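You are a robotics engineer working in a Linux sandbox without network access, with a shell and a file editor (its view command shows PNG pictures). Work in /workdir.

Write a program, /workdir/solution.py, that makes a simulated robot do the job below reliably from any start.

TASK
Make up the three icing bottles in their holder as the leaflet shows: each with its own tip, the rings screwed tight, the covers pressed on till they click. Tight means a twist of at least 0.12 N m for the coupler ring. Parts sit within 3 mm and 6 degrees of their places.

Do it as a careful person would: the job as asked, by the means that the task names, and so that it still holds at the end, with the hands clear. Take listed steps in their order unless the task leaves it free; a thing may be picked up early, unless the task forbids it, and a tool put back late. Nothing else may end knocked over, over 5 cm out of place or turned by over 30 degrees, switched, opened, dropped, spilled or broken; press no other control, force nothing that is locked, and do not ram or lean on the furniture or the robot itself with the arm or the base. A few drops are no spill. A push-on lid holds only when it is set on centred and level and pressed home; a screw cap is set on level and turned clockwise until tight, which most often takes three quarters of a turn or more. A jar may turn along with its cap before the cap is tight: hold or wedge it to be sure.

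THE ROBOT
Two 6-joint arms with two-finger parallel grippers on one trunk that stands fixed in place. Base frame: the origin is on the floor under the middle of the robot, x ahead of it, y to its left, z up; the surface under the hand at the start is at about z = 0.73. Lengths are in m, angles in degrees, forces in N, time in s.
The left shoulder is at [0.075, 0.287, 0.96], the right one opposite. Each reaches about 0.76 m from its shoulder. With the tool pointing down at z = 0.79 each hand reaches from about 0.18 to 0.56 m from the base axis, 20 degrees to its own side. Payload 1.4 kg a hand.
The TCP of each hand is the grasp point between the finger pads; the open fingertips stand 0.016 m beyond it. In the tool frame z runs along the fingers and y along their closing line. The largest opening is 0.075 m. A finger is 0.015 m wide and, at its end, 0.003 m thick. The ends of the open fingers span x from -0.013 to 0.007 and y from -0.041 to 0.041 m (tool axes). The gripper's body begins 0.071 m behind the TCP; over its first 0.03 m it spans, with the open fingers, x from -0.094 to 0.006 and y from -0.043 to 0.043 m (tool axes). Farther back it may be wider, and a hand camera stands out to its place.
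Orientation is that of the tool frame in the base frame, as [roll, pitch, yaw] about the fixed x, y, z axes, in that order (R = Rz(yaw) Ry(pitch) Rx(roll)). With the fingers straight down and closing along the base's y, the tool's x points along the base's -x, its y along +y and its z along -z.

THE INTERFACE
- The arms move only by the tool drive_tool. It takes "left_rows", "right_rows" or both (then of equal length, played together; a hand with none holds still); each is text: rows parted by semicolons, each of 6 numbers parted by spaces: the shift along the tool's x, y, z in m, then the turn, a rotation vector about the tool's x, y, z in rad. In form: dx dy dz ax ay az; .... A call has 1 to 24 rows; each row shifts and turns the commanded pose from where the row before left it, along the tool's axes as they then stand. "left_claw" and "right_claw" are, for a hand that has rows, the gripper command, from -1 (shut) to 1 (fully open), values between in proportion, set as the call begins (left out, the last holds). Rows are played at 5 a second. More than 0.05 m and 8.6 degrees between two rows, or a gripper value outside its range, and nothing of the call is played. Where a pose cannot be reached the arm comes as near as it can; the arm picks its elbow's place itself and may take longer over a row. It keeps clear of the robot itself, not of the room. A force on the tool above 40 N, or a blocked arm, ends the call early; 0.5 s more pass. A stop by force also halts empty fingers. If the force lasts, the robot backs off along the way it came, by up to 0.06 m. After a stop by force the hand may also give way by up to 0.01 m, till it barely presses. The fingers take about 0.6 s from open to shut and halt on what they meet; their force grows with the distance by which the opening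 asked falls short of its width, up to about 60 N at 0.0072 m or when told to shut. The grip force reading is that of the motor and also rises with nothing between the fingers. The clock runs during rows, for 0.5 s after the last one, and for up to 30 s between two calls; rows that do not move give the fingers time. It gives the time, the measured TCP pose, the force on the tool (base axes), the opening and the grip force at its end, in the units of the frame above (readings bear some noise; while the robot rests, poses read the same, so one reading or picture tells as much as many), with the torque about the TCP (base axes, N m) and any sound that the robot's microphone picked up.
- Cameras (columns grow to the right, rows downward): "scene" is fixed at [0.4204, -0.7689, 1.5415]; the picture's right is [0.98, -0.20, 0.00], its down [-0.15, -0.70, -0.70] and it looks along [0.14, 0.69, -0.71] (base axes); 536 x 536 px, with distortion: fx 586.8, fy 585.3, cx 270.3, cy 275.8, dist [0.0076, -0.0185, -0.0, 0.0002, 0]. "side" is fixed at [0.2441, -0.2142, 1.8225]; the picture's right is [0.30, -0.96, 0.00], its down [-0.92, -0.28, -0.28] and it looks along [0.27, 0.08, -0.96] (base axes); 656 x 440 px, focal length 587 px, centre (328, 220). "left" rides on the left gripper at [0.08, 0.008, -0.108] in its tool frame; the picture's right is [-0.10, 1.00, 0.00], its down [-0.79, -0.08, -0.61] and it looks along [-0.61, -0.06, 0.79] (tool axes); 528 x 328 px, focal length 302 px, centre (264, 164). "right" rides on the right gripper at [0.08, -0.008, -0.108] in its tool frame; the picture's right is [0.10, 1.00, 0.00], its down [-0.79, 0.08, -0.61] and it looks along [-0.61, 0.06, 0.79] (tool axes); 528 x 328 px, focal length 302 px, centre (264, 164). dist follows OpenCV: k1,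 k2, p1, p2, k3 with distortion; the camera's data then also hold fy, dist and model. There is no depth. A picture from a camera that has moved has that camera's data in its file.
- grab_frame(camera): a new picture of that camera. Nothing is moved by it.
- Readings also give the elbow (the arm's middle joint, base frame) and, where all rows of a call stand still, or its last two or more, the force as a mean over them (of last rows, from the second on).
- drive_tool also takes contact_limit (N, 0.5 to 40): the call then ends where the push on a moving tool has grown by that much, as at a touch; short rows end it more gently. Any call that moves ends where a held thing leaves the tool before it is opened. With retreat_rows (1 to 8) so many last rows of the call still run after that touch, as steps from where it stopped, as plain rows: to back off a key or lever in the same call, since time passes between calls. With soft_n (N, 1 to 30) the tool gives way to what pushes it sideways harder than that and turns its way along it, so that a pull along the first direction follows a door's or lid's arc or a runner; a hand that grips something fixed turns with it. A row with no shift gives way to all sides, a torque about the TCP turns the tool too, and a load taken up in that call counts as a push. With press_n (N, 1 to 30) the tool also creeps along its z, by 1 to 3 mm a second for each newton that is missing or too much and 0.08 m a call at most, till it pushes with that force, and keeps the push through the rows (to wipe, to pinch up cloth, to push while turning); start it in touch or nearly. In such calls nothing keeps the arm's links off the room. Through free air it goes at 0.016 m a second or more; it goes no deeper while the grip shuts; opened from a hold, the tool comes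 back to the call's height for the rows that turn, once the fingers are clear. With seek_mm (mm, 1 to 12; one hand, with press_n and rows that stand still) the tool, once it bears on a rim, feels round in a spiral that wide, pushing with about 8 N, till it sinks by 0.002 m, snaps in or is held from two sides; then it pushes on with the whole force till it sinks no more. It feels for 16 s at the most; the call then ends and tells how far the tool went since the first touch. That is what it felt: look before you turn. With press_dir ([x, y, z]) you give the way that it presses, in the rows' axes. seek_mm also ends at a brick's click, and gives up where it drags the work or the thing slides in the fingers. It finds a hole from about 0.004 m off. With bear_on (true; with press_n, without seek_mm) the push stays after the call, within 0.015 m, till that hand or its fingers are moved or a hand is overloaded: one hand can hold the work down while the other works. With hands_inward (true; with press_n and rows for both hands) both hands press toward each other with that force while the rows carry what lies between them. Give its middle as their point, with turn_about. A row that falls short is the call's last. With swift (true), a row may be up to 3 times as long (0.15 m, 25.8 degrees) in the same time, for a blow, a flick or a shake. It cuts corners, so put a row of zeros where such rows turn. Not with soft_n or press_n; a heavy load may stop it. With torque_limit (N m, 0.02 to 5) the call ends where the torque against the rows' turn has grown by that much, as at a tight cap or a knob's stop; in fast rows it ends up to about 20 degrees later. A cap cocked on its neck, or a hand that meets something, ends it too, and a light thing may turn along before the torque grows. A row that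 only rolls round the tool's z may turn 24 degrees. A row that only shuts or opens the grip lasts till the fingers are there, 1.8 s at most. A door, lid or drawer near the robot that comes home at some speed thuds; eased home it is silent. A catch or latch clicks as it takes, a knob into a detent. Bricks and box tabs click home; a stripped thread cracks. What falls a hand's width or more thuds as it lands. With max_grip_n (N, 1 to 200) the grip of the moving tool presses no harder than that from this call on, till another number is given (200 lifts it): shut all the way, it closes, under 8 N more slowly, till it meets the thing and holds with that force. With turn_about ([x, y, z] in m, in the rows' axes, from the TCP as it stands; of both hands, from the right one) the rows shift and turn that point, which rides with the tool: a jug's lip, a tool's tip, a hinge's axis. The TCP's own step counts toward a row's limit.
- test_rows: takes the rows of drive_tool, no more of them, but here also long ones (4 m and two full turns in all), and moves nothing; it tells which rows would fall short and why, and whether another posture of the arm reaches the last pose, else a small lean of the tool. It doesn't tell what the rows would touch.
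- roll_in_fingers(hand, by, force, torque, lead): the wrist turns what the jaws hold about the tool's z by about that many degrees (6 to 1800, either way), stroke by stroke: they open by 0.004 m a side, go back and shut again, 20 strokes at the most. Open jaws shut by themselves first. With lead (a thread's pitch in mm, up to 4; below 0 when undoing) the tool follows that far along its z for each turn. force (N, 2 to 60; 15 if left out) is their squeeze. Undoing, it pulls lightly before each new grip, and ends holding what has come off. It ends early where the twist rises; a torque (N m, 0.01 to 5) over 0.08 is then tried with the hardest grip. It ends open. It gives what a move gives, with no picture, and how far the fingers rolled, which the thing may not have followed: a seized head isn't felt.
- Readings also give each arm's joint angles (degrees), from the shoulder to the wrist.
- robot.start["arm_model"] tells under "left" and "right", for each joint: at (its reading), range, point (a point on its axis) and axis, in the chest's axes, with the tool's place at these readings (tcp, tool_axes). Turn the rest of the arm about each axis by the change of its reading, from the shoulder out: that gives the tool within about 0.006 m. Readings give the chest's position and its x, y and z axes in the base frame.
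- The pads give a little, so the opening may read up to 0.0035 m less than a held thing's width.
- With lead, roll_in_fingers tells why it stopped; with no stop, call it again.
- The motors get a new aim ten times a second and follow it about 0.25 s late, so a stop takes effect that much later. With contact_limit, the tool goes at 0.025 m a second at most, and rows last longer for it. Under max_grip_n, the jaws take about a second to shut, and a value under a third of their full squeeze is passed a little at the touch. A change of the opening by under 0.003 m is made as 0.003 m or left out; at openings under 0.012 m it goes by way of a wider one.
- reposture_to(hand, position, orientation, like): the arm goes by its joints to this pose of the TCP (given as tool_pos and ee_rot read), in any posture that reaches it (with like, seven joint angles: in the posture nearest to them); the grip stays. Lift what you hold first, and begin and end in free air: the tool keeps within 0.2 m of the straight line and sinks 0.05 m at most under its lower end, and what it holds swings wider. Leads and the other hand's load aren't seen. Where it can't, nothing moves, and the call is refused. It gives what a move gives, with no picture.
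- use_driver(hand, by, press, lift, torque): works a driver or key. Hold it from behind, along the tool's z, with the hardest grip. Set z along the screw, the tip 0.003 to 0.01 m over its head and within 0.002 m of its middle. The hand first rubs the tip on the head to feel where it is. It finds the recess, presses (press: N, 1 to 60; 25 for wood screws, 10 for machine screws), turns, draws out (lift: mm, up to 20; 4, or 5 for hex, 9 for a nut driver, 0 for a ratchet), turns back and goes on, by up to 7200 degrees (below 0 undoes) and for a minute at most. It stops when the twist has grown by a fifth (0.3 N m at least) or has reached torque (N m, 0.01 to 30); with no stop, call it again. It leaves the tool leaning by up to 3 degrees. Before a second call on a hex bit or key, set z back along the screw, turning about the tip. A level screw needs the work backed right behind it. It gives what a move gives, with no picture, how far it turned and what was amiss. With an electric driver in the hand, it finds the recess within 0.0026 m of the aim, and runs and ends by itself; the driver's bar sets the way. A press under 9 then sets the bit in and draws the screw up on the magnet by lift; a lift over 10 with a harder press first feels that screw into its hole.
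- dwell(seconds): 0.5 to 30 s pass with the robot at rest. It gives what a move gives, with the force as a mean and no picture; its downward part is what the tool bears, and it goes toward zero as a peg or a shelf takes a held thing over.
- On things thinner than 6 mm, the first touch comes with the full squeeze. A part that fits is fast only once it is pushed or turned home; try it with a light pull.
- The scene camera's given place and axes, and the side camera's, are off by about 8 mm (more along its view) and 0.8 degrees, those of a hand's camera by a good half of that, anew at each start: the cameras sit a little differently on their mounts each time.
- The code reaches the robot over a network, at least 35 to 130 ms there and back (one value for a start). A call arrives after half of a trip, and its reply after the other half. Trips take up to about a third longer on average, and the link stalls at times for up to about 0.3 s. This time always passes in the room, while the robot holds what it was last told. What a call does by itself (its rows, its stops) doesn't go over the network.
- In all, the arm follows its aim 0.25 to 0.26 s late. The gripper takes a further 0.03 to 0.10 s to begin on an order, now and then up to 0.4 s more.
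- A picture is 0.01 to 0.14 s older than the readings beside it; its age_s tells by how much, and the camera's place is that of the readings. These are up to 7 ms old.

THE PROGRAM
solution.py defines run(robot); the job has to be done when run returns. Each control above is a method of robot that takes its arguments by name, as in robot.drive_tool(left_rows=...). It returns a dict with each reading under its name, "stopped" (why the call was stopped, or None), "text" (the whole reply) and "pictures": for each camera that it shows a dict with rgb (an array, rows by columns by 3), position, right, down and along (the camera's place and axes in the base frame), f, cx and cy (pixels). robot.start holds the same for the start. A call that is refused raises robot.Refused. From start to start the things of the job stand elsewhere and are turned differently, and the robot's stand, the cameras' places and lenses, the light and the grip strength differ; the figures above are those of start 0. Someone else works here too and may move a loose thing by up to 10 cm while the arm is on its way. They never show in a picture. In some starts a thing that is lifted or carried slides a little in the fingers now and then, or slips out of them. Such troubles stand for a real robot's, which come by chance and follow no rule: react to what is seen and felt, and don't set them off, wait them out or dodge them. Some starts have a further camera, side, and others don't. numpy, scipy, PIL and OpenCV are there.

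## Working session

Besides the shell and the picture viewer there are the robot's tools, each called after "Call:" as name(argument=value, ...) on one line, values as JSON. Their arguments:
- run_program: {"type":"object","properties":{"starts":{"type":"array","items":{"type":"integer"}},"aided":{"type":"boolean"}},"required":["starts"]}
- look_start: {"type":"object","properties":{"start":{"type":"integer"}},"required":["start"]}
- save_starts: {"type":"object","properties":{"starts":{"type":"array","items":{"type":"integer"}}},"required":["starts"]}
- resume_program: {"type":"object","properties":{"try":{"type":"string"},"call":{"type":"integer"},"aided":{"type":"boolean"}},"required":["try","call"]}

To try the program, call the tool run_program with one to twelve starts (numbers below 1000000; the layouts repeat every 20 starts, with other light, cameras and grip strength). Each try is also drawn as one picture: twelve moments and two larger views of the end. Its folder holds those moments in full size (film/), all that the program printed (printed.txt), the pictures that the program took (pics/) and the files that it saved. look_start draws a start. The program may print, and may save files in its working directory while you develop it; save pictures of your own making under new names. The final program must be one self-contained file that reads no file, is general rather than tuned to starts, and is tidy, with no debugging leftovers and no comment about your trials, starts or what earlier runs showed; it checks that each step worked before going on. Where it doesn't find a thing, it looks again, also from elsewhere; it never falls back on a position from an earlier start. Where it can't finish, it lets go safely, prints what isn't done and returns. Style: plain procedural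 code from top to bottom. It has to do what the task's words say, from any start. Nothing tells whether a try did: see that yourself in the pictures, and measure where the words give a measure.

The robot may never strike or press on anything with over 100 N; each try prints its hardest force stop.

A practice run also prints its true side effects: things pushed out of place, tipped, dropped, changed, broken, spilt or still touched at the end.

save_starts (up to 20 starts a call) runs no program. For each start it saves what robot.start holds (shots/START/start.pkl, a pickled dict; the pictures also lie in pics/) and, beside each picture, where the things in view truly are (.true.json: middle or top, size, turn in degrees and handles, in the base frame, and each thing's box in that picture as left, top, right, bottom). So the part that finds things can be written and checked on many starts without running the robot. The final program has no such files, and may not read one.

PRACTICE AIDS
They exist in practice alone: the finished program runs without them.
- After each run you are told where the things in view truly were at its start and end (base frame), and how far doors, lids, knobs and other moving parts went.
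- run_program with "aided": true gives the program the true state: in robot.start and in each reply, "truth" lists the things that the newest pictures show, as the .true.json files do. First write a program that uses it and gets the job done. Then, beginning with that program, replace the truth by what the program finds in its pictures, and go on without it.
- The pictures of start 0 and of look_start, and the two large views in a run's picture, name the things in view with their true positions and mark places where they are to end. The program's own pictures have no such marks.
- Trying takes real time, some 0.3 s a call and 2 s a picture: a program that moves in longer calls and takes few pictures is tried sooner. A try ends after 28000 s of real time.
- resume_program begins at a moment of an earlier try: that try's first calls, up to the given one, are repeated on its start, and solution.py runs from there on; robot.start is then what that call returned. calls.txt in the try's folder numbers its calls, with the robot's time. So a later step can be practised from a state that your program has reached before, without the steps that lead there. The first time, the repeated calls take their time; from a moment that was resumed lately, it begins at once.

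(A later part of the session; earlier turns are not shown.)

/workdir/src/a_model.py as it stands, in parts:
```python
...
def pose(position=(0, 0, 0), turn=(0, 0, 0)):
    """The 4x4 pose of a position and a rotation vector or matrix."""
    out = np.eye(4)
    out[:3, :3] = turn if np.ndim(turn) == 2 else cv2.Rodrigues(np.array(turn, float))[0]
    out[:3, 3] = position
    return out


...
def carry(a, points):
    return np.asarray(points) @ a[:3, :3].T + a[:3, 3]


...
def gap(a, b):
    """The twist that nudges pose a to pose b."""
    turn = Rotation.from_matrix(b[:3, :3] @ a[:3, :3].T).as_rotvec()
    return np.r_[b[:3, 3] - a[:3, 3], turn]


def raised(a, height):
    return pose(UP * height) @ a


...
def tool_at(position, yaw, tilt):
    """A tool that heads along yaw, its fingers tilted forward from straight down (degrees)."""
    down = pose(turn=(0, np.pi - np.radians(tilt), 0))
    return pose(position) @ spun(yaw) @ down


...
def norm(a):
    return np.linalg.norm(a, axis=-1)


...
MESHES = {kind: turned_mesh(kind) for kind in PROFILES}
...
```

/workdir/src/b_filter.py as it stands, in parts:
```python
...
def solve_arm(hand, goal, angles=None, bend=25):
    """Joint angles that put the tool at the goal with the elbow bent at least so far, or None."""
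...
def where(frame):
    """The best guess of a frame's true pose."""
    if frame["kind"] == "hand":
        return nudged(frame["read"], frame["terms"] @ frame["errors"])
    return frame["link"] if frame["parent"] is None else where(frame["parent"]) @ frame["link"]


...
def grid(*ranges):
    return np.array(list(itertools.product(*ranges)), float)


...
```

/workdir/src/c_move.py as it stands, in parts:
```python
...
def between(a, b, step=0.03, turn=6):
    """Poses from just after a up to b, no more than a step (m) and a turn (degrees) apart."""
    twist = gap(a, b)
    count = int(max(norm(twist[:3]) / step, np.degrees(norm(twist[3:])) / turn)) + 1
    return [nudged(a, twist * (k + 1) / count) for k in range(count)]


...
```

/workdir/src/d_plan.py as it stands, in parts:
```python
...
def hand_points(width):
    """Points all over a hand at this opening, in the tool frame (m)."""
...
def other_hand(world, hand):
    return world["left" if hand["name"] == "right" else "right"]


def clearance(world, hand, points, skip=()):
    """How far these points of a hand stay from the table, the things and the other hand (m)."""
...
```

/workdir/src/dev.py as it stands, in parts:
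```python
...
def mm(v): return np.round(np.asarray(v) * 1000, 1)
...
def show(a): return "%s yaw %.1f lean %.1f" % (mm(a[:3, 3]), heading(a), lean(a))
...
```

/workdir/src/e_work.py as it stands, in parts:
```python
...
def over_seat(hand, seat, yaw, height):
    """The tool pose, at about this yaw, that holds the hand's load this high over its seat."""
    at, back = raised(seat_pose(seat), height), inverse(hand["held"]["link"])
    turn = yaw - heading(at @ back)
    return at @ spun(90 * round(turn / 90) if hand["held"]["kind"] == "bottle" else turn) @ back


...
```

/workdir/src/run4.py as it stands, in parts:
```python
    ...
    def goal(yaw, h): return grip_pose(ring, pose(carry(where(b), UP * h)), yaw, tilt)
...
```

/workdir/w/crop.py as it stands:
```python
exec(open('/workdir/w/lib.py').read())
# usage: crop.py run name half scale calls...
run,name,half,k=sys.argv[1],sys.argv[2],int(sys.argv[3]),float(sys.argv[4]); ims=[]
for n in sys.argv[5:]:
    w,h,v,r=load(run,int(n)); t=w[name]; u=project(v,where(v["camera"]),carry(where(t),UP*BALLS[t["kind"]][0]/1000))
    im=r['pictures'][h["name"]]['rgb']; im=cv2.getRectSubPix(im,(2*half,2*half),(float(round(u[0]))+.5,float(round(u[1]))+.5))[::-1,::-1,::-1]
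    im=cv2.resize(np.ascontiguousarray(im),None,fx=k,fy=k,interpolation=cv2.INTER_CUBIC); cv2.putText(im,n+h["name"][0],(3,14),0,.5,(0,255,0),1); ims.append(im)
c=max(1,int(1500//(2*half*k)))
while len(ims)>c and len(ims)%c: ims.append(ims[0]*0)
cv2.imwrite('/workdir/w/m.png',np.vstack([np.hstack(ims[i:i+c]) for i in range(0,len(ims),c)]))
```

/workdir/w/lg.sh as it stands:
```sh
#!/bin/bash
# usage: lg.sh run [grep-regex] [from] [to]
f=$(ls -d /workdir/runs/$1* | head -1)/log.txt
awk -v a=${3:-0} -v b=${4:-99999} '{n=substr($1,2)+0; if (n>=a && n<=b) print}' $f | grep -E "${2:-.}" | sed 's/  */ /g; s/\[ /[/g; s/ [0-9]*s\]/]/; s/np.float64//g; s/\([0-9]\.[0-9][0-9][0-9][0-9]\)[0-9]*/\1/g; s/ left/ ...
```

```bash
cd /workdir && W=210 w/lg.sh 023_start4 . 880 923 | tail -32; for a in "1 632 640" "2 164 172" "8 270 276" "8 726 734" "9 663 671"; do set -- $a; echo == start $1; W=210 w/lg.sh 023_start$1 . $2 $3; done
```

```text
[904] move (1) push 2 Mz 0.16 L at [535.2 119.5 855.9] yaw -69.1 lean 160.9 miss [-0.5 -0.6 0.6] [-0.5 -1.3 -0.9] lag [-4.6 0.9 -7.8] [0. 0.1 -0.8] F [-0.7, 0.7, 1.3] w 36.7 g 12.1
[908] look screw_down L [-0.4 0.1 0.1] [0.1 -0.1 0.1] ho:76 bo:79 r1:74 r2:70 gb:65 st:76 pb:75 gt:66 0.6s
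[908] r1 est [532.4 116.9 843.3] lean 0.3 true-est [0.6 0.1 0.7] yaw -154.0 tilt 0
[909] settle (1) L at [532.8 111.2 855.6] yaw 30.0 lean 160.6 miss [-1. -0.5 0.3] [0.1 -0.6 0. ] lag [-2.2 -0.7 -2. ] [0.1 -1.1 0.4] F [0.8, -1.0, 0.0] w 51.8 g 0.0
[910] set_jaws (1) L at [532.8 111.3 855.5] yaw 30.0 lean 160.4 lag [-2.2 -0.8 -1.9] [-0.2 -1. 0.4] F [1.4, -0.4, 1.4] w 35.4 g 30.2
[911] move (1) push 1 Mz 0.02 L at [533.4 111.9 855.3] yaw 30.0 lean 160.6 miss [-1.6 -1.2 0.6] [-0.3 -0.8 -0. ] lag [-3.7 -0.7 -3.9] [-0.1 -0.2 0. ] F [-0.9, 0.6, 0.0] w 35.4 g 30.2
[912] move (1) push 1 Mz 0.10 L at [533.5 111.8 855.2] yaw 29.2 lean 160.7 miss [-1.8 -1. 0.6] [-0.4 -1. -0.5] lag [-3.9 -0.5 -3.9] [-0.2 -0.4 -0.4] F [-1.6, 0.5, 0.4] w 35.4 g 30.1
[913] move (1) push 1 Mz 0.12 L at [533. 112.1 855.1] yaw 27.9 lean 160.8 miss [-1.3 -1.2 0.7] [-0.3 -1.1 -0.4] lag [-3.4 -0.6 -3.9] [-0.2 -0.4 -0.3] F [1.1, 0.0, 2.2] w 35.2 g 29.0
[914] move (1) push 1 Mz 0.19 L at [532.9 112.3 855.2] yaw 27.1 lean 160.7 miss [-1.2 -1.3 0.7] [-0.3 -1. -0.9] lag [-3.4 -0.7 -3.9] [-0.1 -0.3 -0.8] F [1.5, -1.8, 1.3] w 35.2 g 28.8
[915] move (1) push 1 Mz 0.20 L at [532.5 112.4 855. ] yaw 26.0 lean 160.6 miss [-1. -1.3 0.9] [-0.4 -0.8 -1. ] lag [-3.1 -0.7 -3.7] [-0.2 -0.1 -0.9] F [1.6, -1.4, 2.5] w 35.2 g 28.7
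[916] move (1) push 1 Mz 0.30 L at [532.5 112. 855. ] yaw 25.6 lean 160.9 miss [-1. -0.8 0.9] [-0.3 -1.1 -1.9] lag [-3.1 -0.2 -3.8] [-0.2 -0.4 -1.8] F [-1.1, 0.4, 0.1] w 35.2 g 28.8
[917] move (1) push 1 Mz 0.43 L at [532.5 112.2 854.9] yaw 24.7 lean 160.6 miss [-1. -0.9 0.9] [-0.2 -0.8 -2.2] lag [-3.2 -0.2 -3.6] [-0. -0. -2.1] F [-0.5, -1.8, 1.2] w 35.1 g 28.6
[918] move (1) push 1 Mz 0.52 L at [532.6 112.2 855. ] yaw 24.3 lean 160.7 miss [-1.2 -0.8 0.9] [-0.2 -0.9 -3.1] lag [-3.4 -0.1 -3.6] [-0. -0. -3.] F [0.9, -1.0, 1.7] w 35.1 g 28.6
[918] twist_tight (9) True friction 0.03 height 88.8
[921] PART cover 3 cp 921
[921] recall L [1. 0.8 -1.7] [0.2 0.9 -0.3]
[921] TROUBLE no free way for the L hand
[923] free_hands (2) done
[923] TROUBLE no free way for the L hand
[923] free_hands (0) done
[923] TROUBLE no free way for the L hand
[923] free_hands (0) done
[923] TROUBLE no free way for the L hand
[923] free_hands (0) done
[923] TROUBLE no free way for the L hand
[923] free_hands (0) done
[923] TROUBLE no free way for the L hand
[923] free_hands (0) done
[923] TROUBLE no free way for the L hand
[923] free_hands (0) done
[923] TROUBLE no free way for the L hand
[923] END
== start 1
[632] look take L [1.2 0.1 -0.5] [-0.1 0.1 -0. ] bo:87 r1:87 c1:95 c2:95 c3:96 0.7s
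[632] r1 est [447. -220.5 745.8] lean 0.0 true-est [-0. 0.5 0.2] yaw 180.0 tilt 0
[635] settle (2) L at [437.7 -218.4 755.2] yaw -50.1 lean 135.0 miss [0.4 0.8 -0.5] [-0. 0. 0.1] lag [-2.2 3.4 -10.5] [0.7 0.2 -0.3] F [2.6, -3.5, -1.2] w 60.0 g 0.1
[636] set_jaws (1) L at [437.8 -218.7 754.9] yaw -50.0 lean 134.9 lag [-2.3 3.7 -10.2] [0.7 0.5 -0.4] F [1.1, -0.9, 0.7] w 36.8 g 15.0
[638] look take L [0.8 -0.1 -0.8] [-0. 0.1 -0. ] bo:88 r1:84 c2:94 c3:95 0.8s
[638] r1 est [448.1 -222.2 762. ] lean 0.3 true-est [-0.1 1.2 0. ] yaw -180.0 tilt 0
[638] TROUBLE no free way for the L hand
== start 2
[164] look put L [0.6 0. 0.5] [0.1 0. -0. ] ho:73 bo:68 gb:65 pb:70 1.0s
[164] pb est [533. 116.9 801.6] lean 0.3 true-est [-1. 0.1 1.4] yaw -90.0 tilt 0
[165] look put R [-0.9 0.3 0.8] [-0. -0.1 -0. ] ho:73 bo:83 yb:73 gb:77 pb:81 1.5s
[165] pb est [532.4 117. 802. ] lean 0.1 true-est [-0.4 0. 1. ] yaw -90.0 tilt 0
[169] look sits_right L [0.4 0.3 -0.4] [-0. 0.1 -0. ] ho:77 bo:77 yb:66 gb:64 pb:62 0.6s
[169] pb est [532.1 117. 802.3] lean 0.3 true-est [-0.1 -0. -0.3] yaw -90.0 tilt 0
[170] look sits_right R [-0.9 0.3 0.7] [-0. -0.1 -0.1] ho:72 bo:84 yb:73 gb:79 pb:71 0.8s
[170] pb est [532.2 117. 802.1] lean 0.5 true-est [-0.2 -0. -0.1] yaw -90.0 tilt 0
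[170] sits_right (2) pink bottle True [-0.2 0.1 -0.4] [0.1 0.5 -0.1]
[170] PART black tip cp 170
[170] TROUBLE no free way for the L hand
== start 8
[271] settle (1) R at [584. -159.2 757.8] yaw 10.0 lean 140.2 miss [-0.4 -0.6 -0.7] [-0.1 -0.2 0. ] lag [-1.4 -1.9 -3.3] [-0.3 0. -0.2] F [-0.5, 0.3, -0.1] w 48.2 g 0.1
[272] set_jaws (1) R at [584.5 -159.9 757.6] yaw 9.8 lean 140.0 lag [-2. -1.2 -3.2] [-0.2 0.3 -0.1] F [-1.5, 0.0, 0.9] w 22.4 g 6.2
[274] look take R [-0.5 0.4 -0.1] [-0.1 -0. 0.1] ho:68 bo:83 r1:85 r3:74 yb:80 gt:78 1.4s
[274] gt est [594.3 -150.3 766.4] lean 1.1 true-est [1.7 0.3 -0.4] yaw -100.0 tilt 0
[274] TROUBLE no free way for the R hand
== start 8
[729] settle (8) L at [433.1 -219. 755.4] yaw -50.1 lean 134.7 miss [-0.1 0.5 -0.7] [0.3 0.1 0.1] lag [-8.6 3.5 -9.3] [1.3 1.3 -0.4] F [-2.7, 4.0, 2.5] w 60.2 g 0.1
[730] set_jaws (1) L at [433.9 -219.7 756.6] yaw -50.1 lean 134.6 lag [-9.4 4.1 -10.5] [1.3 1.6 -0.5] F [2.6, -3.0, 2.5] w 36.8 g 13.1
[732] look take L [0.3 0.2 -1.4] [0. 0. -0.1] bo:79 r2:76 c1:92 c2:90 c3:95 0.8s
[732] r2 est [447.7 -217.5 747.6] lean 1.1 true-est [-0.7 0.5 0.4] yaw 179.0 tilt 1
[732] recall L [-0.1 1.8 -8.9] [0.6 0.4 0. ]
[732] TROUBLE no free way for the L hand
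== start 9
[663] find (0) ring 2 beat 0.59 -> 0.83 r2 est [447.8 -221.9 745.8] lean 0.0 true-est [-0.8 1.9 0.2] yaw 180.0 tilt 0
[663] look take L [1.1 0.7 -0.9] [0. -0.1 0.1] bo:89 r2:82 c1:95 c2:92 c3:96 1.1s
[663] r2 est [447.8 -221.9 745.8] lean 0.0 true-est [-0.8 1.9 0.2] yaw 180.0 tilt 0
[666] settle (2) L at [437.2 -216.8 755.2] yaw -49.8 lean 135.0 miss [-0.5 0.8 -0.5] [-0.2 0.2 -0.2] lag [-6.8 4.9 -10.3] [0.9 1.4 -0.8] F [-1.0, 1.0, 0.3] w 60.3 g 0.1
[667] set_jaws (1) L at [437.4 -217.7 755.6] yaw -50.3 lean 134.7 lag [-7. 5.8 -10.7] [1.3 1.4 -0.3] F [0.0, -1.3, 0.3] w 36.7 g 14.3
[669] look take L [0.1 0.3 -1.7] [0.2 0.1 -0. ] bo:90 r2:68 c1:94 c3:95 0.9s
[669] r2 est [448.9 -224.8 761.3] lean 1.0 true-est [-0.9 1.8 0.7] yaw 180.0 tilt 1
[669] TROUBLE no free way for the L hand
```

```bash
cd /workdir && for s in 1 2 4 5 6 7 8 9; do echo "start $s: recalls $(grep -c recall runs/023_start$s/log.txt) | press: $(grep 'press' runs/023_start$s/log.txt | grep 'play' | awk '{printf "%s/%s ", $6, $8}') | twist: $(grep 'twist_tight (' runs/023_start$s/log.txt | awk '{printf "%s%s f%s h%s ", $4,$5,$7,$9}')"; done; grep recall runs/023_start{1,8}/log.txt | cut -c1-120 | head -30
```

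```text
start 1: recalls 1 | press: 12/0 16/1 12/1 16/1 20/2 12/2 16/2 20/2 24/3  | twist: (5)True f0.03 h88.9 (7)True f0.06 h88.9 (7)True f0.03 h88.3 
start 2: recalls 2 | press: 12/0 16/1 12/1 16/1 20/1 24/1 28/2 12/2 16/2 20/2 24/2 28/3  | twist: (6)True f0.04 h89.0 (8)True f0.04 h89.0 (7)True f0.06 h88.8 
start 4: recalls 1 | press:  | twist: (6)True f0.02 h89.0 (13)True f0.03 h88.8 (9)True f0.03 h88.8 
start 5: recalls 1 | press: 12/0 16/0 20/0 24/0 28/1 12/1 16/1 20/2 12/2 16/2 20/3  | twist: (5)True f0.04 h89.1 (10)True f0.04 h88.8 (8)True f0.03 h89.0 
start 6: recalls 1 | press: 12/0 16/1 12/1 16/2 12/2 16/2 20/2 24/2 28/3  | twist: (5)True f0.04 h88.9 (6)True f0.03 h89.6 (12)True f0.01 h89.5 
start 7: recalls 1 | press: 12/0 16/0 20/1 12/1 16/2 12/2 16/2 20/3  | twist: (7)True f0.03 h88.2 (12)True f0.03 h89.5 (15)True f0.03 h88.7 
start 8: recalls 3 | press: 12/0 16/1 12/1 16/2 12/2 16/3  | twist: (6)True f0.03 h88.8 (7)True f0.03 h88.9 (6)True f0.02 h88.9 
start 9: recalls 3 | press: 12/0 16/1 12/1 16/2 12/2 16/2 20/2 24/2 28/2 32/3  | twist: (6)True f0.03 h89.2 (5)True f0.03 h89.1 (6)True f0.03 h89.4 
runs/023_start1/log.txt:[217 283s] recall left [-1.   1.9 -6.1] [0.5 0.4 0. ]
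runs/023_start8/log.txt:[235 309s] recall left [-1.2  1.5 -6.2] [ 0.4  0.3 -0. ]
runs/023_start8/log.txt:[299 397s] recall left [-1.5 -0.8  8.2] [-0.6 -0.1 -0.1]
runs/023_start8/log.txt:[732 1145s] recall left [-0.1  1.8 -8.9] [0.6 0.4 0. ]
```

```bash
cd /workdir && cat > w/t15.py <<'E'
exec(open('/workdir/w/lib.py').read())
def why(world, hand, goal):
    start, points = where(hand), hand_points(hand["width"])
    if hand["held"]:
        load = MESHES[hand["held"]["kind"]][:, ::4].reshape(-1, 3) / 1000
        points = np.r_[points, carry(hand["held"]["link"], load)]
    ends = [clearance(world, hand, carry(at, points)) for at in (start, goal)]
    print("start",show(start),"goal",show(goal),"ends",mm(ends),"angles",hand["angles"],"other",show(where(other_hand(world,hand))))
    low = min(start[2, 3], goal[2, 3]); out=[]
    for back, lift in grid((0, 0.06, 0.12), np.arange(0, 0.26, 0.015)):
        way = [raised(at, max(0, low + lift - at[2, 3])) for at in (start, goal)] + [goal]
        if back:
            way[:1] = [start @ pose((0, 0, -0.03))] + [pose((-back, 0, 0)) @ at for at in way[:2]]
        angles = hand["angles"]; res="ok"
        for at in itertools.chain(*(between(a, b, 0.012) for a, b in zip([start] + way, way))):
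            need = min([0.012] + [end - 0.001 + 0.3 * norm(gap(at, stop)[:2]) for end, stop in zip(ends, (start, goal))])
            c=clearance(world, hand, carry(at, points))
            if c < need: res="clear %.1f<%.1f at %s"%(c*1000,need*1000,mm(at[:3,3])); break
            a2 = solve_arm(hand, at, angles, min(41, hand["angles"][2] - 3))
            if a2 is None: res="ik at %s from %s"%(mm(at[:3,3]),angles); break
            angles=a2
        if not out or out[-1]!=res[:12]: print("  ",back,round(lift,3),res)
        out.append(res[:12])
if __name__=="__main__":
  for run,n in (("023_start4",921),("023_start2",170)):
    world=pickle.load(open('/workdir/runs/%s/cp_%04d.pkl'%(run,n),'rb'))[0]; h=world["left"]
    print(h["limits"].T); why(world,h,tool_at((0.33, 0.33, 0.95), -15, 20))
  for run,n,name in (("023_start1",638,"left"),("023_start8",274,"right"),("023_start8",732,"left")):
    world,h,v,r=load(run,n); thing,seat=world["steps"][0]
    why(world,h,over_seat(h,seat,-20 if name=="left" else 30,seat["mouth"]+.014))
E
python3 w/t15.py | cut -c1-210
```

```text
[[-142.  -82.    8.  -82.    8. -112.]
 [ 167.  112.  169.   82.  172.  112.]]
start [523.2 106.7 894.3] yaw 24.2 lean 162.4 goal [330. 330. 950.] yaw -15.0 lean 160.0 ends [ 20.5 160.7] angles [ 24.3  56.   41.   74.1 106.1  45.5] other [ 327.2 -327.9  948.6] yaw 15.1 lean 159.7
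   0.0 0.0 clear 6.2<12.0 at [508.4 123.9 898.6]
   0.0 0.015 ik at [523.2 106.7 909.3] from [ 23.7  55.4  40.   74.  104.1  46.3]
   0.06 0.0 ik at [515.4 102.2 923. ] from [ 24.3  54.6  38.9  76.1 104.2  46.9]
[[-142.  -82.    8.  -82.    8. -112.]
 [ 167.  112.  169.   82.  172.  112.]]
start [518.5 117.2 852.4] yaw -0.5 lean 159.7 goal [330. 330. 950.] yaw -15.0 lean 160.0 ends [ 14.8 102.6] angles [22.9 46.  69.5 46.2 98.9 24. ] other [428.1 -11.2 895.4] yaw 49.8 lean 130.2
   0.0 0.0 clear 10.3<12.0 at [511.2 125.3 856.2]
   0.0 0.015 clear 10.5<12.0 at [518.5 117.2 867.4]
   0.0 0.03 clear 8.5<12.0 at [518.5 117.2 872.4]
   0.06 0.0 clear 8.9<12.0 at [511.5 117.2 871.2]
start [ 439.6 -220.1  771.2] yaw -49.9 lean 134.7 goal [521.8 115.1 919.8] yaw -20.0 lean 135.0 ends [16.4 15.5] angles [55.1 68.8 53.6 11.5 95.5  2.1] other [ 329.8 -328.2  948.8] yaw 14.4 lean 159.7
   0.0 0.0 clear 8.9<12.0 at [475.6 -73.4 836.2]
   0.0 0.015 clear 9.8<12.0 at [476.7 -68.7 846.6]
   0.0 0.03 clear 11.0<12.0 at [476.7 -68.7 854.8]
   0.0 0.045 clear 7.5<12.0 at [479.4 -57.9 866.4]
   0.0 0.06 clear 8.8<12.0 at [ 439.6 -220.1  831.2]
   0.0 0.075 clear 4.8<12.0 at [ 439.6 -220.1  835.5]
   0.0 0.09 clear 1.8<12.0 at [ 439.6 -220.1  838.7]
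   0.0 0.105 clear 10.4<12.0 at [ 439.6 -220.1  829.6]
   0.0 0.12 clear 3.7<12.0 at [ 439.6 -220.1  836.7]
   0.0 0.135 clear 1.8<12.0 at [ 439.6 -220.1  838.7]
   0.0 0.15 clear 11.0<12.0 at [ 439.6 -220.1  828.9]
   0.0 0.165 clear 9.8<12.0 at [ 439.6 -220.1  830.2]
   0.0 0.18 clear 1.8<12.0 at [ 439.6 -220.1  838.7]
   0.0 0.195 clear 11.3<12.0 at [ 439.6 -220.1  828.6]
   0.0 0.21 clear 10.4<12.0 at [ 439.6 -220.1  829.6]
   0.0 0.225 clear 9.6<12.0 at [ 439.6 -220.1  830.4]
   0.0 0.24 clear 11.5<12.0 at [ 439.6 -220.1  828.4]
   0.0 0.255 clear 10.8<12.0 at [ 439.6 -220.1  829.2]
   0.06 0.0 clear 11.7<12.0 at [ 407.4 -210.3  783.9]
   0.06 0.015 clear 10.4<12.0 at [ 407.4 -210.3  789.9]
   0.06 0.06 clear 10.7<12.0 at [ 410.4 -209.2  805.3]
   0.06 0.075 clear 10.9<12.0 at [ 412.6 -208.4  807.7]
   0.06 0.09 clear 11.0<12.0 at [ 414.3 -207.9  809.6]
   0.06 0.105 clear 11.2<12.0 at [ 415.6 -207.4  811. ]
   0.06 0.12 clear 11.3<12.0 at [ 416.6 -207.   812.1]
   0.06 0.135 clear 11.7<12.0 at [ 417.4 -206.8  813. ]
   0.06 0.15 clear 10.3<12.0 at [ 414.3 -207.9  824.6]
   0.06 0.195 clear 10.7<12.0 at [ 417.2 -206.8  824.9]
   0.06 0.225 clear 10.6<12.0 at [ 418.1 -206.5  826.3]
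   0.12 0.0 clear 11.0<12.0 at [ 330.2 -218.4  773.3]
   0.12 0.015 clear 9.2<12.0 at [ 366.8 -212.8  788.9]
   0.12 0.03 clear 6.6<12.0 at [ 378.6 -211.   796.3]
   0.12 0.045 clear 9.2<12.0 at [ 383.4 -210.3  801.9]
   0.12 0.06 clear 5.3<12.0 at [ 383.4 -210.3  807.9]
   0.12 0.075 clear 4.9<12.0 at [ 387.2 -209.7  811.9]
   0.12 0.105 clear 4.6<12.0 at [ 390.4 -209.2  820.3]
   0.12 0.12 clear 6.1<12.0 at [ 393.2 -208.8  822.8]
   0.12 0.135 clear 7.6<12.0 at [ 395.5 -208.4  824.9]
   0.12 0.15 clear 6.1<12.0 at [ 395.5 -208.4  829.2]
   0.12 0.165 clear 7.5<12.0 at [ 397.5 -208.1  830.7]
   0.12 0.18 clear 8.7<12.0 at [ 399.3 -207.9  832.1]
   0.12 0.195 clear 11.8<12.0 at [ 402.2 -207.4  831. ]
   0.12 0.21 clear 11.7<12.0 at [ 403.5 -207.2  832.1]
   0.12 0.225 clear 11.5<12.0 at [ 404.6 -207.   833.1]
   0.12 0.24 clear 11.3<12.0 at [ 405.6 -206.9  834. ]
   0.12 0.255 clear 11.1<12.0 at [ 406.5 -206.8  834.9]
start [ 582.7 -159.7  765.7] yaw 9.9 lean 140.6 goal [523.3 104.7 892.2] yaw 30.0 lean 140.0 ends [ 8. 15.] angles [16.4 50.4 89.3 -0.4 92.3  3.4] other [328.7 330.3 954.4] yaw -15.0 lean 159.7
   0.0 0.0 clear 9.0<12.0 at [ 575.6 -128.   780.9]
   0.0 0.015 clear 10.4<12.0 at [ 575.6 -128.   794.1]
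   0.0 0.03 clear 10.8<12.0 at [ 575.3 -126.7  807.8]
   0.0 0.045 clear 5.1<12.0 at [ 570.3 -104.6  827.7]
   0.0 0.06 clear 8.0<12.0 at [ 570.3 -104.6  839.6]
   0.0 0.075 clear 7.9<12.0 at [ 569.8 -102.2  851.9]
   0.0 0.09 clear 8.8<12.0 at [567.2 -90.7 865.2]
   0.0 0.105 clear 11.8<12.0 at [567.2 -90.7 876.3]
   0.0 0.12 clear 10.4<12.0 at [564.6 -79.2 887.7]
   0.0 0.15 clear 7.5<12.0 at [544.   12.7 915.7]
   0.0 0.165 ik at [525.9  93.2 930.7] from [40.6 54.6 42.1 44.  97.8  9.6]
   0.0 0.18 ik at [528.5  81.7 945.7] from [39.6 53.3 41.1 46.3 97.7  9.5]
   0.0 0.195 ik at [533.6  58.7 960.7] from [37.5 50.1 43.4 47.2 97.5  9.3]
   0.0 0.21 ik at [536.2  47.2 975.7] from [36.5 49.5 41.1 50.1 97.4  9.1]
   0.0 0.225 ik at [541.4  24.2 990.7] from [34.3 47.2 41.7 51.8 97.1  8.8]
   0.0 0.24 ik at [ 549.1  -10.3 1005.7] from [30.8 44.2 43.4 53.1 96.6  8.1]
   0.0 0.255 ik at [ 556.9  -44.7 1020.7] from [27.2 42.4 43.1 55.3 96.   7.3]
   0.06 0.0 clear 7.9<12.0 at [ 522.7 -159.7  765.7]
   0.06 0.015 clear 10.7<12.0 at [ 515.6 -128.   794.1]
   0.06 0.03 clear 10.5<12.0 at [ 515.3 -126.7  807.8]
   0.06 0.045 clear 10.0<12.0 at [ 510.3 -104.6  827.7]
   0.06 0.06 clear 11.4<12.0 at [ 510.3 -104.6  839.6]
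   0.06 0.075 clear 7.5<12.0 at [507.2 -90.7 854.2]
   0.06 0.105 clear 10.7<12.0 at [507.2 -90.7 876.3]
   0.06 0.12 clear 5.3<12.0 at [504.6 -79.2 887.7]
   0.06 0.135 clear 8.5<12.0 at [504.6 -79.2 900.7]
   0.06 0.15 clear 10.4<12.0 at [504.6 -79.2 915.7]
   0.06 0.165 ik at [513.3 104.7 930.7] from [44.1 53.  45.  42.7 98.8 10.9]
   0.06 0.18 ik at [503.3 104.7 945.7] from [44.8 50.8 45.6 44.5 99.3 11.5]
   0.06 0.195 ik at [493.3 104.7 960.7] from [45.6 48.9 45.6 46.5 99.8 12.2]
   0.06 0.21 ik at [483.3 104.7 975.7] from [ 46.4  47.2  45.1  48.7 100.3  12.8]
   0.06 0.225 ik at [473.3 104.7 990.7] from [ 47.2  45.9  44.1  51.3 100.8  13.5]
   0.06 0.24 ik at [ 463.3  104.7 1005.7] from [ 46.2  45.   42.1  54.2 100.8  13.4]
   0.06 0.255 ik at [ 468.5   81.7 1020.7] from [ 44.2  41.9  43.8  55.5 100.6  13.1]
   0.12 0.0 clear 10.4<12.0 at [ 473.9 -160.1  768.3]
   0.12 0.015 ok
   0.12 0.15 ik at [523.3 104.7 915.7] from [43.4 55.2 44.4 41.1 98.4 10.4]
   0.12 0.165 ik at [512.4 104.7 930.7] from [44.2 52.5 46.  42.3 98.9 11. ]
   0.12 0.195 ik at [501.5 104.7 960.7] from [45.  51.1 41.7 48.1 99.5 11.7]
   0.12 0.21 ik at [490.6 104.7 975.7] from [ 45.9  49.1  41.8  50.1 100.   12.4]
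   0.12 0.225 ik at [479.7 104.7 990.7] from [ 46.8  47.4  41.3  52.5 100.6  13.1]
   0.12 0.24 ik at [ 457.8  104.7 1005.7] from [ 48.6  43.1  45.4  53.  101.7  14.6]
   0.12 0.255 ik at [ 446.9  104.7 1020.7] from [ 49.6  42.1  43.5  56.  102.3  15.3]
start [ 433.6 -217.1  759. ] yaw -50.0 lean 135.6 goal [520.9 111.6 921.7] yaw -20.0 lean 134.9 ends [ 2.  14.2] angles [54.6 71.  51.7 13.2 95.2  2.7] other [ 330.8 -328.4  952.7] yaw 14.8 lean 160.2
   0.0 0.0 clear 11.0<12.0 at [ 458.1 -124.7  804.8]
   0.0 0.015 clear 11.4<12.0 at [470.2 -79.3 836. ]
   0.0 0.03 clear 10.3<12.0 at [473.  -68.7 849. ]
   0.0 0.075 clear 8.1<12.0 at [477.2 -52.8 877.9]
   0.0 0.09 clear -1.8<1.0 at [ 433.6 -217.1  849. ]
   0.0 0.165 clear 0.2<1.0 at [ 433.6 -217.1  841.5]
   0.0 0.18 clear -1.2<1.0 at [ 433.6 -217.1  843. ]
   0.0 0.195 clear -1.8<1.0 at [ 433.6 -217.1  850.8]
   0.0 0.225 clear -0.1<1.0 at [ 433.6 -217.1  841.9]
   0.0 0.24 clear -1.8<1.0 at [ 433.6 -217.1  850.5]
   0.06 0.0 clear 10.5<12.0 at [ 392.2 -210.7  767.6]
   0.06 0.015 clear 11.6<12.0 at [ 392.2 -210.7  776.6]
   0.06 0.06 clear 11.2<12.0 at [ 389.1 -211.8  806.2]
   0.06 0.075 clear 11.6<12.0 at [ 393.5 -210.3  811.1]
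   0.06 0.09 clear 4.9<12.0 at [ 391.  -211.1  823.3]
   0.06 0.105 clear 6.8<12.0 at [ 394.2 -210.   826.9]
   0.06 0.12 clear 8.4<12.0 at [ 396.8 -209.1  829.8]
   0.06 0.135 clear 9.6<11.7 at [ 398.9 -208.4  832.1]
   0.06 0.15 clear 9.9<11.2 at [ 400.7 -207.8  834. ]
   0.06 0.165 clear 9.8<10.8 at [ 402.2 -207.3  835.7]
   0.06 0.195 clear 3.7<10.7 at [ 402.6 -207.1  845.6]
   0.06 0.21 clear 2.7<10.5 at [ 403.6 -206.8  847. ]
   0.06 0.225 clear 1.8<10.3 at [ 404.5 -206.5  848.3]
   0.06 0.24 clear 1.0<10.1 at [ 405.3 -206.2  849.5]
   0.06 0.255 clear 0.3<9.9 at [ 406.1 -205.9  850.5]
   0.12 0.0 clear 9.9<12.0 at [ 313.6 -217.1  759. ]
   0.12 0.015 clear 9.6<12.0 at [ 313.6 -217.1  774. ]
   0.12 0.03 clear 10.2<12.0 at [ 349.1 -211.8  786.2]
   0.12 0.045 clear 10.5<12.0 at [ 366.8 -209.1  792.3]
   0.12 0.06 clear 10.7<12.0 at [ 377.4 -207.5  795.9]
   0.12 0.075 clear 10.4<12.0 at [ 381.3 -207.   800. ]
   0.12 0.09 clear 8.5<12.0 at [ 381.3 -207.   805.4]
   0.12 0.105 clear 8.1<12.0 at [ 384.5 -206.5  808.3]
   0.12 0.12 clear 7.1<12.0 at [ 387.3 -206.1  810.8]
   0.12 0.135 clear 8.6<12.0 at [ 389.6 -205.7  812.9]
   0.12 0.15 clear 7.1<12.0 at [ 389.6 -205.7  817.2]
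   0.12 0.165 clear 8.5<12.0 at [ 391.6 -205.4  818.8]
   0.12 0.18 clear 9.6<12.0 at [ 393.4 -205.1  820.1]
   0.12 0.195 clear 6.7<12.0 at [ 390.4 -205.6  828.7]
   0.12 0.21 clear 6.5<12.0 at [ 392.  -205.4  830.1]
   0.12 0.225 clear 6.4<12.0 at [ 393.4 -205.1  831.4]
   0.12 0.24 clear 6.5<12.0 at [ 394.7 -205.   832.5]
   0.12 0.255 clear 7.2<12.0 at [ 395.8 -204.8  833.6]
```

```bash
cd /workdir && W=190 w/lg.sh 023_start4 . 205 292 | grep -v "look take" | cut -c1-190 | head -70
```

```text
[208] look sits_right R [0.3 -0.8 -0.4] [-0.1 0.1 0. ] ho:64 bo:74 yb:72 bt:60 gb:69 pb:66 gt:62 1.0s
[208] bt est [531.5 -47.9 867. ] lean 0.2 true-est [1.5 0.9 1. ] yaw -83.0 tilt 0
[209] look sits_right L [0. 0. -0.6] [0.1 0. -0. ] ho:68 bo:83 r1:74 r2:69 c1:89 c2:92 yb:67 bt:77 gb:74 st:81 gt:48 1.1s
[209] bt est [532.4 -47.6 866.7] lean 0.2 true-est [0.6 0.6 1.3] yaw -83.0 tilt 0
[209] sits_right (2) black tip True [0.4 0.7 -0.4] [-0.3 -0.3 -0. ]
[209] PART silver tip cp 209
[211] plan_carry (0) silver tip ('left', np.int64(35), np.int64(-40), np.int64(-30))
[214] st est [446.8 -149.6 758.8] lean 0.0 true-est [0.2 -0.4 0.2] yaw -90.0 tilt 0
[216] st est [447.3 -149.2 758.8] lean 0.0 true-est [-0.3 -0.8 0.2] yaw -90.0 tilt 0
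[219] settle (2) L at [446.2 -149.1 758. ] yaw -40.0 lean 145.0 miss [0.7 0.6 -0.1] [-0.1 0.1 -0. ] lag [-0.8 0.9 -5.3] [0.6 -0. -0.2] F [3.6, -3.0, -0.6] w 48.4 g 0.0
[220] set_jaws (1) L at [446.7 -149.3 757.2] yaw -40.2 lean 145.0 lag [-1.3 1.1 -4.5] [0.5 0.1 0. ] F [-1.2, 1.7, 0.8] w 22.7 g 9.1
[222] st est [444.5 -147.2 763.1] lean 1.0 true-est [3.5 -2.8 0.9] yaw -99.0 tilt 1
[224] look put L [-0.8 -1.2 0. ] [0.1 -0.1 -0.1] ho:73 bo:83 r2:77 r3:86 c2:95 c3:93 yb:73 bt:80 gb:65 st:67 pb:71 0.7s
[224] st est [530.4 32.9 891.6] lean 0.2 true-est [3.6 -2.9 1.4] yaw -89.0 tilt 1
[225] watch (1) [479.6 -94.7 944.6] yaw 64.6 lean 130.2
[227] look put L [-0.4 -0.5 0.1] [-0. 0. -0.] ho:73 bo:84 r2:78 r3:88 c2:93 c3:93 yb:73 bt:78 gb:61 st:74 pb:71 0.8s
[227] st est [530.9 33.1 890.1] lean 0.5 true-est [4.1 -3.1 -0.1] yaw -89.0 tilt 1
[228] look put R [-0.7 0.5 0.6] [0. -0.1 -0.2] ho:56 bo:75 bt:73 gb:65 st:29 pb:62 1.1s
[228] st est [530.7 33.3 890.3] lean 0.6 true-est [4.3 -3.3 -0.3] yaw -89.0 tilt 1
[231] settle (3) L at [532.6 33.1 879.5] yaw -30.1 lean 146.6 miss [0.2 -0.5 1. ] [-0.1 -0.2 0.1] lag [1.5 -0.1 -0.9] [-0. -0.2 0.2] F [-1.0, 0.6, -0.1] w 22.7 g 9.1
[238] lower (7) bearing 17.1 L at [535.8 30.2 875.1] yaw -30.1 lean 145.3 miss [-3. 2.4 -16.6] [0.6 0.9 0.1] lag [-10.7 7.2 -17.4] [2.1 3.1 0.2] F [1.6, 0.2, 3.9] w 22.7 g 9.2
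[239] look put L [0.7 0.5 0.6] [-0.1 -0.2 0.1] ho:71 bo:84 r2:77 r3:85 c2:77 c3:93 yb:72 bt:78 gb:62 st:71 pb:71 1.1s
[239] st est [535.8 32.8 878.9] lean 0.9 true-est [5.2 -2.8 0.1] yaw -89.0 tilt 1
[240] look put R [-0.7 0.3 0.6] [-0.1 0. 0. ] ho:56 bo:74 bt:72 gb:64 st:26 pb:61 2.2s
[240] st est [535.6 33. 879. ] lean 0.9 true-est [5.4 -3. 0. ] yaw -89.0 tilt 1
[242] look put L [-0.3 0.3 -0.9] [0.1 0.1 0.1] ho:73 bo:83 r2:75 r3:87 c2:86 c3:93 yb:73 bt:78 gb:65 st:75 pb:66 0.9s
[242] st est [530.4 36. 880.2] lean 1.1 true-est [4.6 -3. -0.2] yaw -89.0 tilt 3
[243] look put R [-0.7 0.3 0.6] [-0. -0. 0.] ho:55 bo:74 bt:72 gb:61 st:39 pb:65 1.8s
[243] st est [530.4 36. 880.1] lean 1.3 true-est [4.6 -3. -0.1] yaw -90.0 tilt 3
[245] settle (2) L at [532.4 32.4 880.9] yaw -30.0 lean 145.8 miss [0.3 0.1 -1. ] [0.2 0.3 0. ] lag [1.8 -0.7 4.9] [-0.1 -0.6 0.1] F [0.7, -2.0, 0.7] w 22.7 g 9.2
[255] lower (10) bearing 18.4 L at [535.8 30.8 874.7] yaw -29.9 lean 145.2 miss [-3. 1.8 -16.8] [0.4 0.8 -0.1] lag [-9.1 4.6 -18.7] [1.7 2.7 -0.1] F [-1.3, 0.0, 1.9] w 22.7 g 9.2
[256] look put L [0.4 0.2 1. ] [-0.1 -0.1 0. ] ho:71 bo:85 r2:79 r3:86 c2:81 c3:93 yb:70 bt:76 gb:64 st:78 pb:69 1.1s
[256] st est [535.8 33. 879.3] lean 0.5 true-est [4.2 -3. -0.3] yaw -90.0 tilt 1
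[257] look put R [-0.8 0.2 0.6] [-0. -0.1 -0. ] ho:55 bo:74 bt:73 gb:63 st:35 pb:62 1.8s
[257] st est [535.8 33. 879.3] lean 0.5 true-est [4.2 -3. -0.3] yaw -90.0 tilt 1
[259] look put L [-0.6 0.1 -1.1] [0.1 0.1 -0. ] ho:74 bo:84 r2:78 r3:88 c2:86 c3:94 yb:73 bt:79 gb:67 st:76 pb:68 0.9s
[259] st est [530.7 35.4 880.6] lean 1.0 true-est [4.3 -3.4 -0.6] yaw -90.0 tilt 2
[260] look put R [-0.7 0.3 0.6] [0. -0. 0.] ho:54 bo:75 bt:73 gb:63 st:35 pb:65 1.4s
[260] st est [530.8 35.4 880.6] lean 0.9 true-est [4.2 -3.4 -0.6] yaw -90.0 tilt 2
[261] settle (1) L at [532. 32.9 879.3] yaw -30.0 lean 146.3 miss [0.4 -0.2 0.5] [-0. -0.1 0. ] lag [0.8 -0.7 4.7] [-0.3 -0.6 0. ] F [1.5, -0.4, 0.0] w 22.7 g 9.6
[270] lower (9) bearing 17.1 L at [535.4 30.1 874.4] yaw -30.0 lean 145.2 miss [-2.9 2.6 -16.5] [0.4 0.9 -0. ] lag [-9.9 7.2 -17.4] [1.8 3. 0.1] F [-3.7, 1.2, 1.3] w 22.7 g 9.0
[271] look put L [1. 0.4 1.2] [-0.2 -0.1 0.1] ho:70 bo:84 r2:79 r3:84 c2:75 c3:93 yb:72 bt:75 gb:64 st:83 pb:70 1.1s
[271] st est [536.2 32.5 879.2] lean 0.7 true-est [4.8 -3.5 -0.2] yaw -90.0 tilt 1
[272] look put R [-0.8 0.3 0.6] [-0. -0. -0.] ho:54 bo:75 bt:72 gb:62 st:33 pb:64 2.2s
[272] st est [536. 32.6 879.3] lean 0.6 true-est [5. -3.6 -0.3] yaw -90.0 tilt 1
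[274] look put L [-0.3 -0.3 -0.9] [0.1 0.1 -0. ] ho:72 bo:84 r2:77 r3:84 c2:86 c3:93 yb:72 bt:81 gb:67 st:75 pb:69 1.3s
[274] st est [531. 35.6 881. ] lean 1.1 true-est [5. -3.6 0. ] yaw -90.0 tilt 2
[275] look put R [-0.7 0.2 0.5] [-0. -0. -0.] ho:54 bo:74 bt:71 gb:60 st:48 pb:66 2.2s
[275] st est [534.1 34. 879.1] lean 2.9 true-est [1.9 -2. 1.9] yaw -90.0 tilt 2
[277] settle (2) L at [529.7 34.1 881.1] yaw -29.9 lean 144.4 miss [-0.1 0.1 0.3] [0.1 -0.4 -0.1] lag [1.1 -0.9 4.5] [-0.1 -0.9 -0.1] F [2.9, -1.8, 0.2] w 22.7 g 9.0
[287] lower (10) bearing 18.1 L at [532.8 31.3 874. ] yaw -29.8 lean 143.0 miss [-3.2 2.9 -14.6] [0.6 1. -0.1] lag [-9.1 6.3 -18.4] [1.7 3. 0. ] F [-2.9, 1.7, 2.8] w 22.7 g 8.9
[288] look put L [0.7 0.4 1.2] [-0.2 -0.1 0.1] ho:72 bo:84 r2:75 r3:83 c2:79 c3:93 yb:77 bt:77 gb:63 st:70 pb:63 1.2s
[288] st est [535.7 32.1 878.2] lean 1.1 true-est [2.3 -2.1 0.8] yaw -90.0 tilt 0
[289] look put R [-0.8 0.3 0.6] [-0. -0.1 -0. ] ho:56 bo:75 bt:74 gb:62 st:45 pb:63 2.2s
[289] st est [532.9 33.9 877.1] lean 1.8 true-est [5.1 -3.9 1.9] yaw -90.0 tilt 0
[289] TROUBLE the silver tip does not go onto its seat
```

```bash
cd /workdir && python3 w/crop.py 023_start4 "silver tip" 45 4 216 222 227 228 240 243 257 275
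```

```text
(no output)
```

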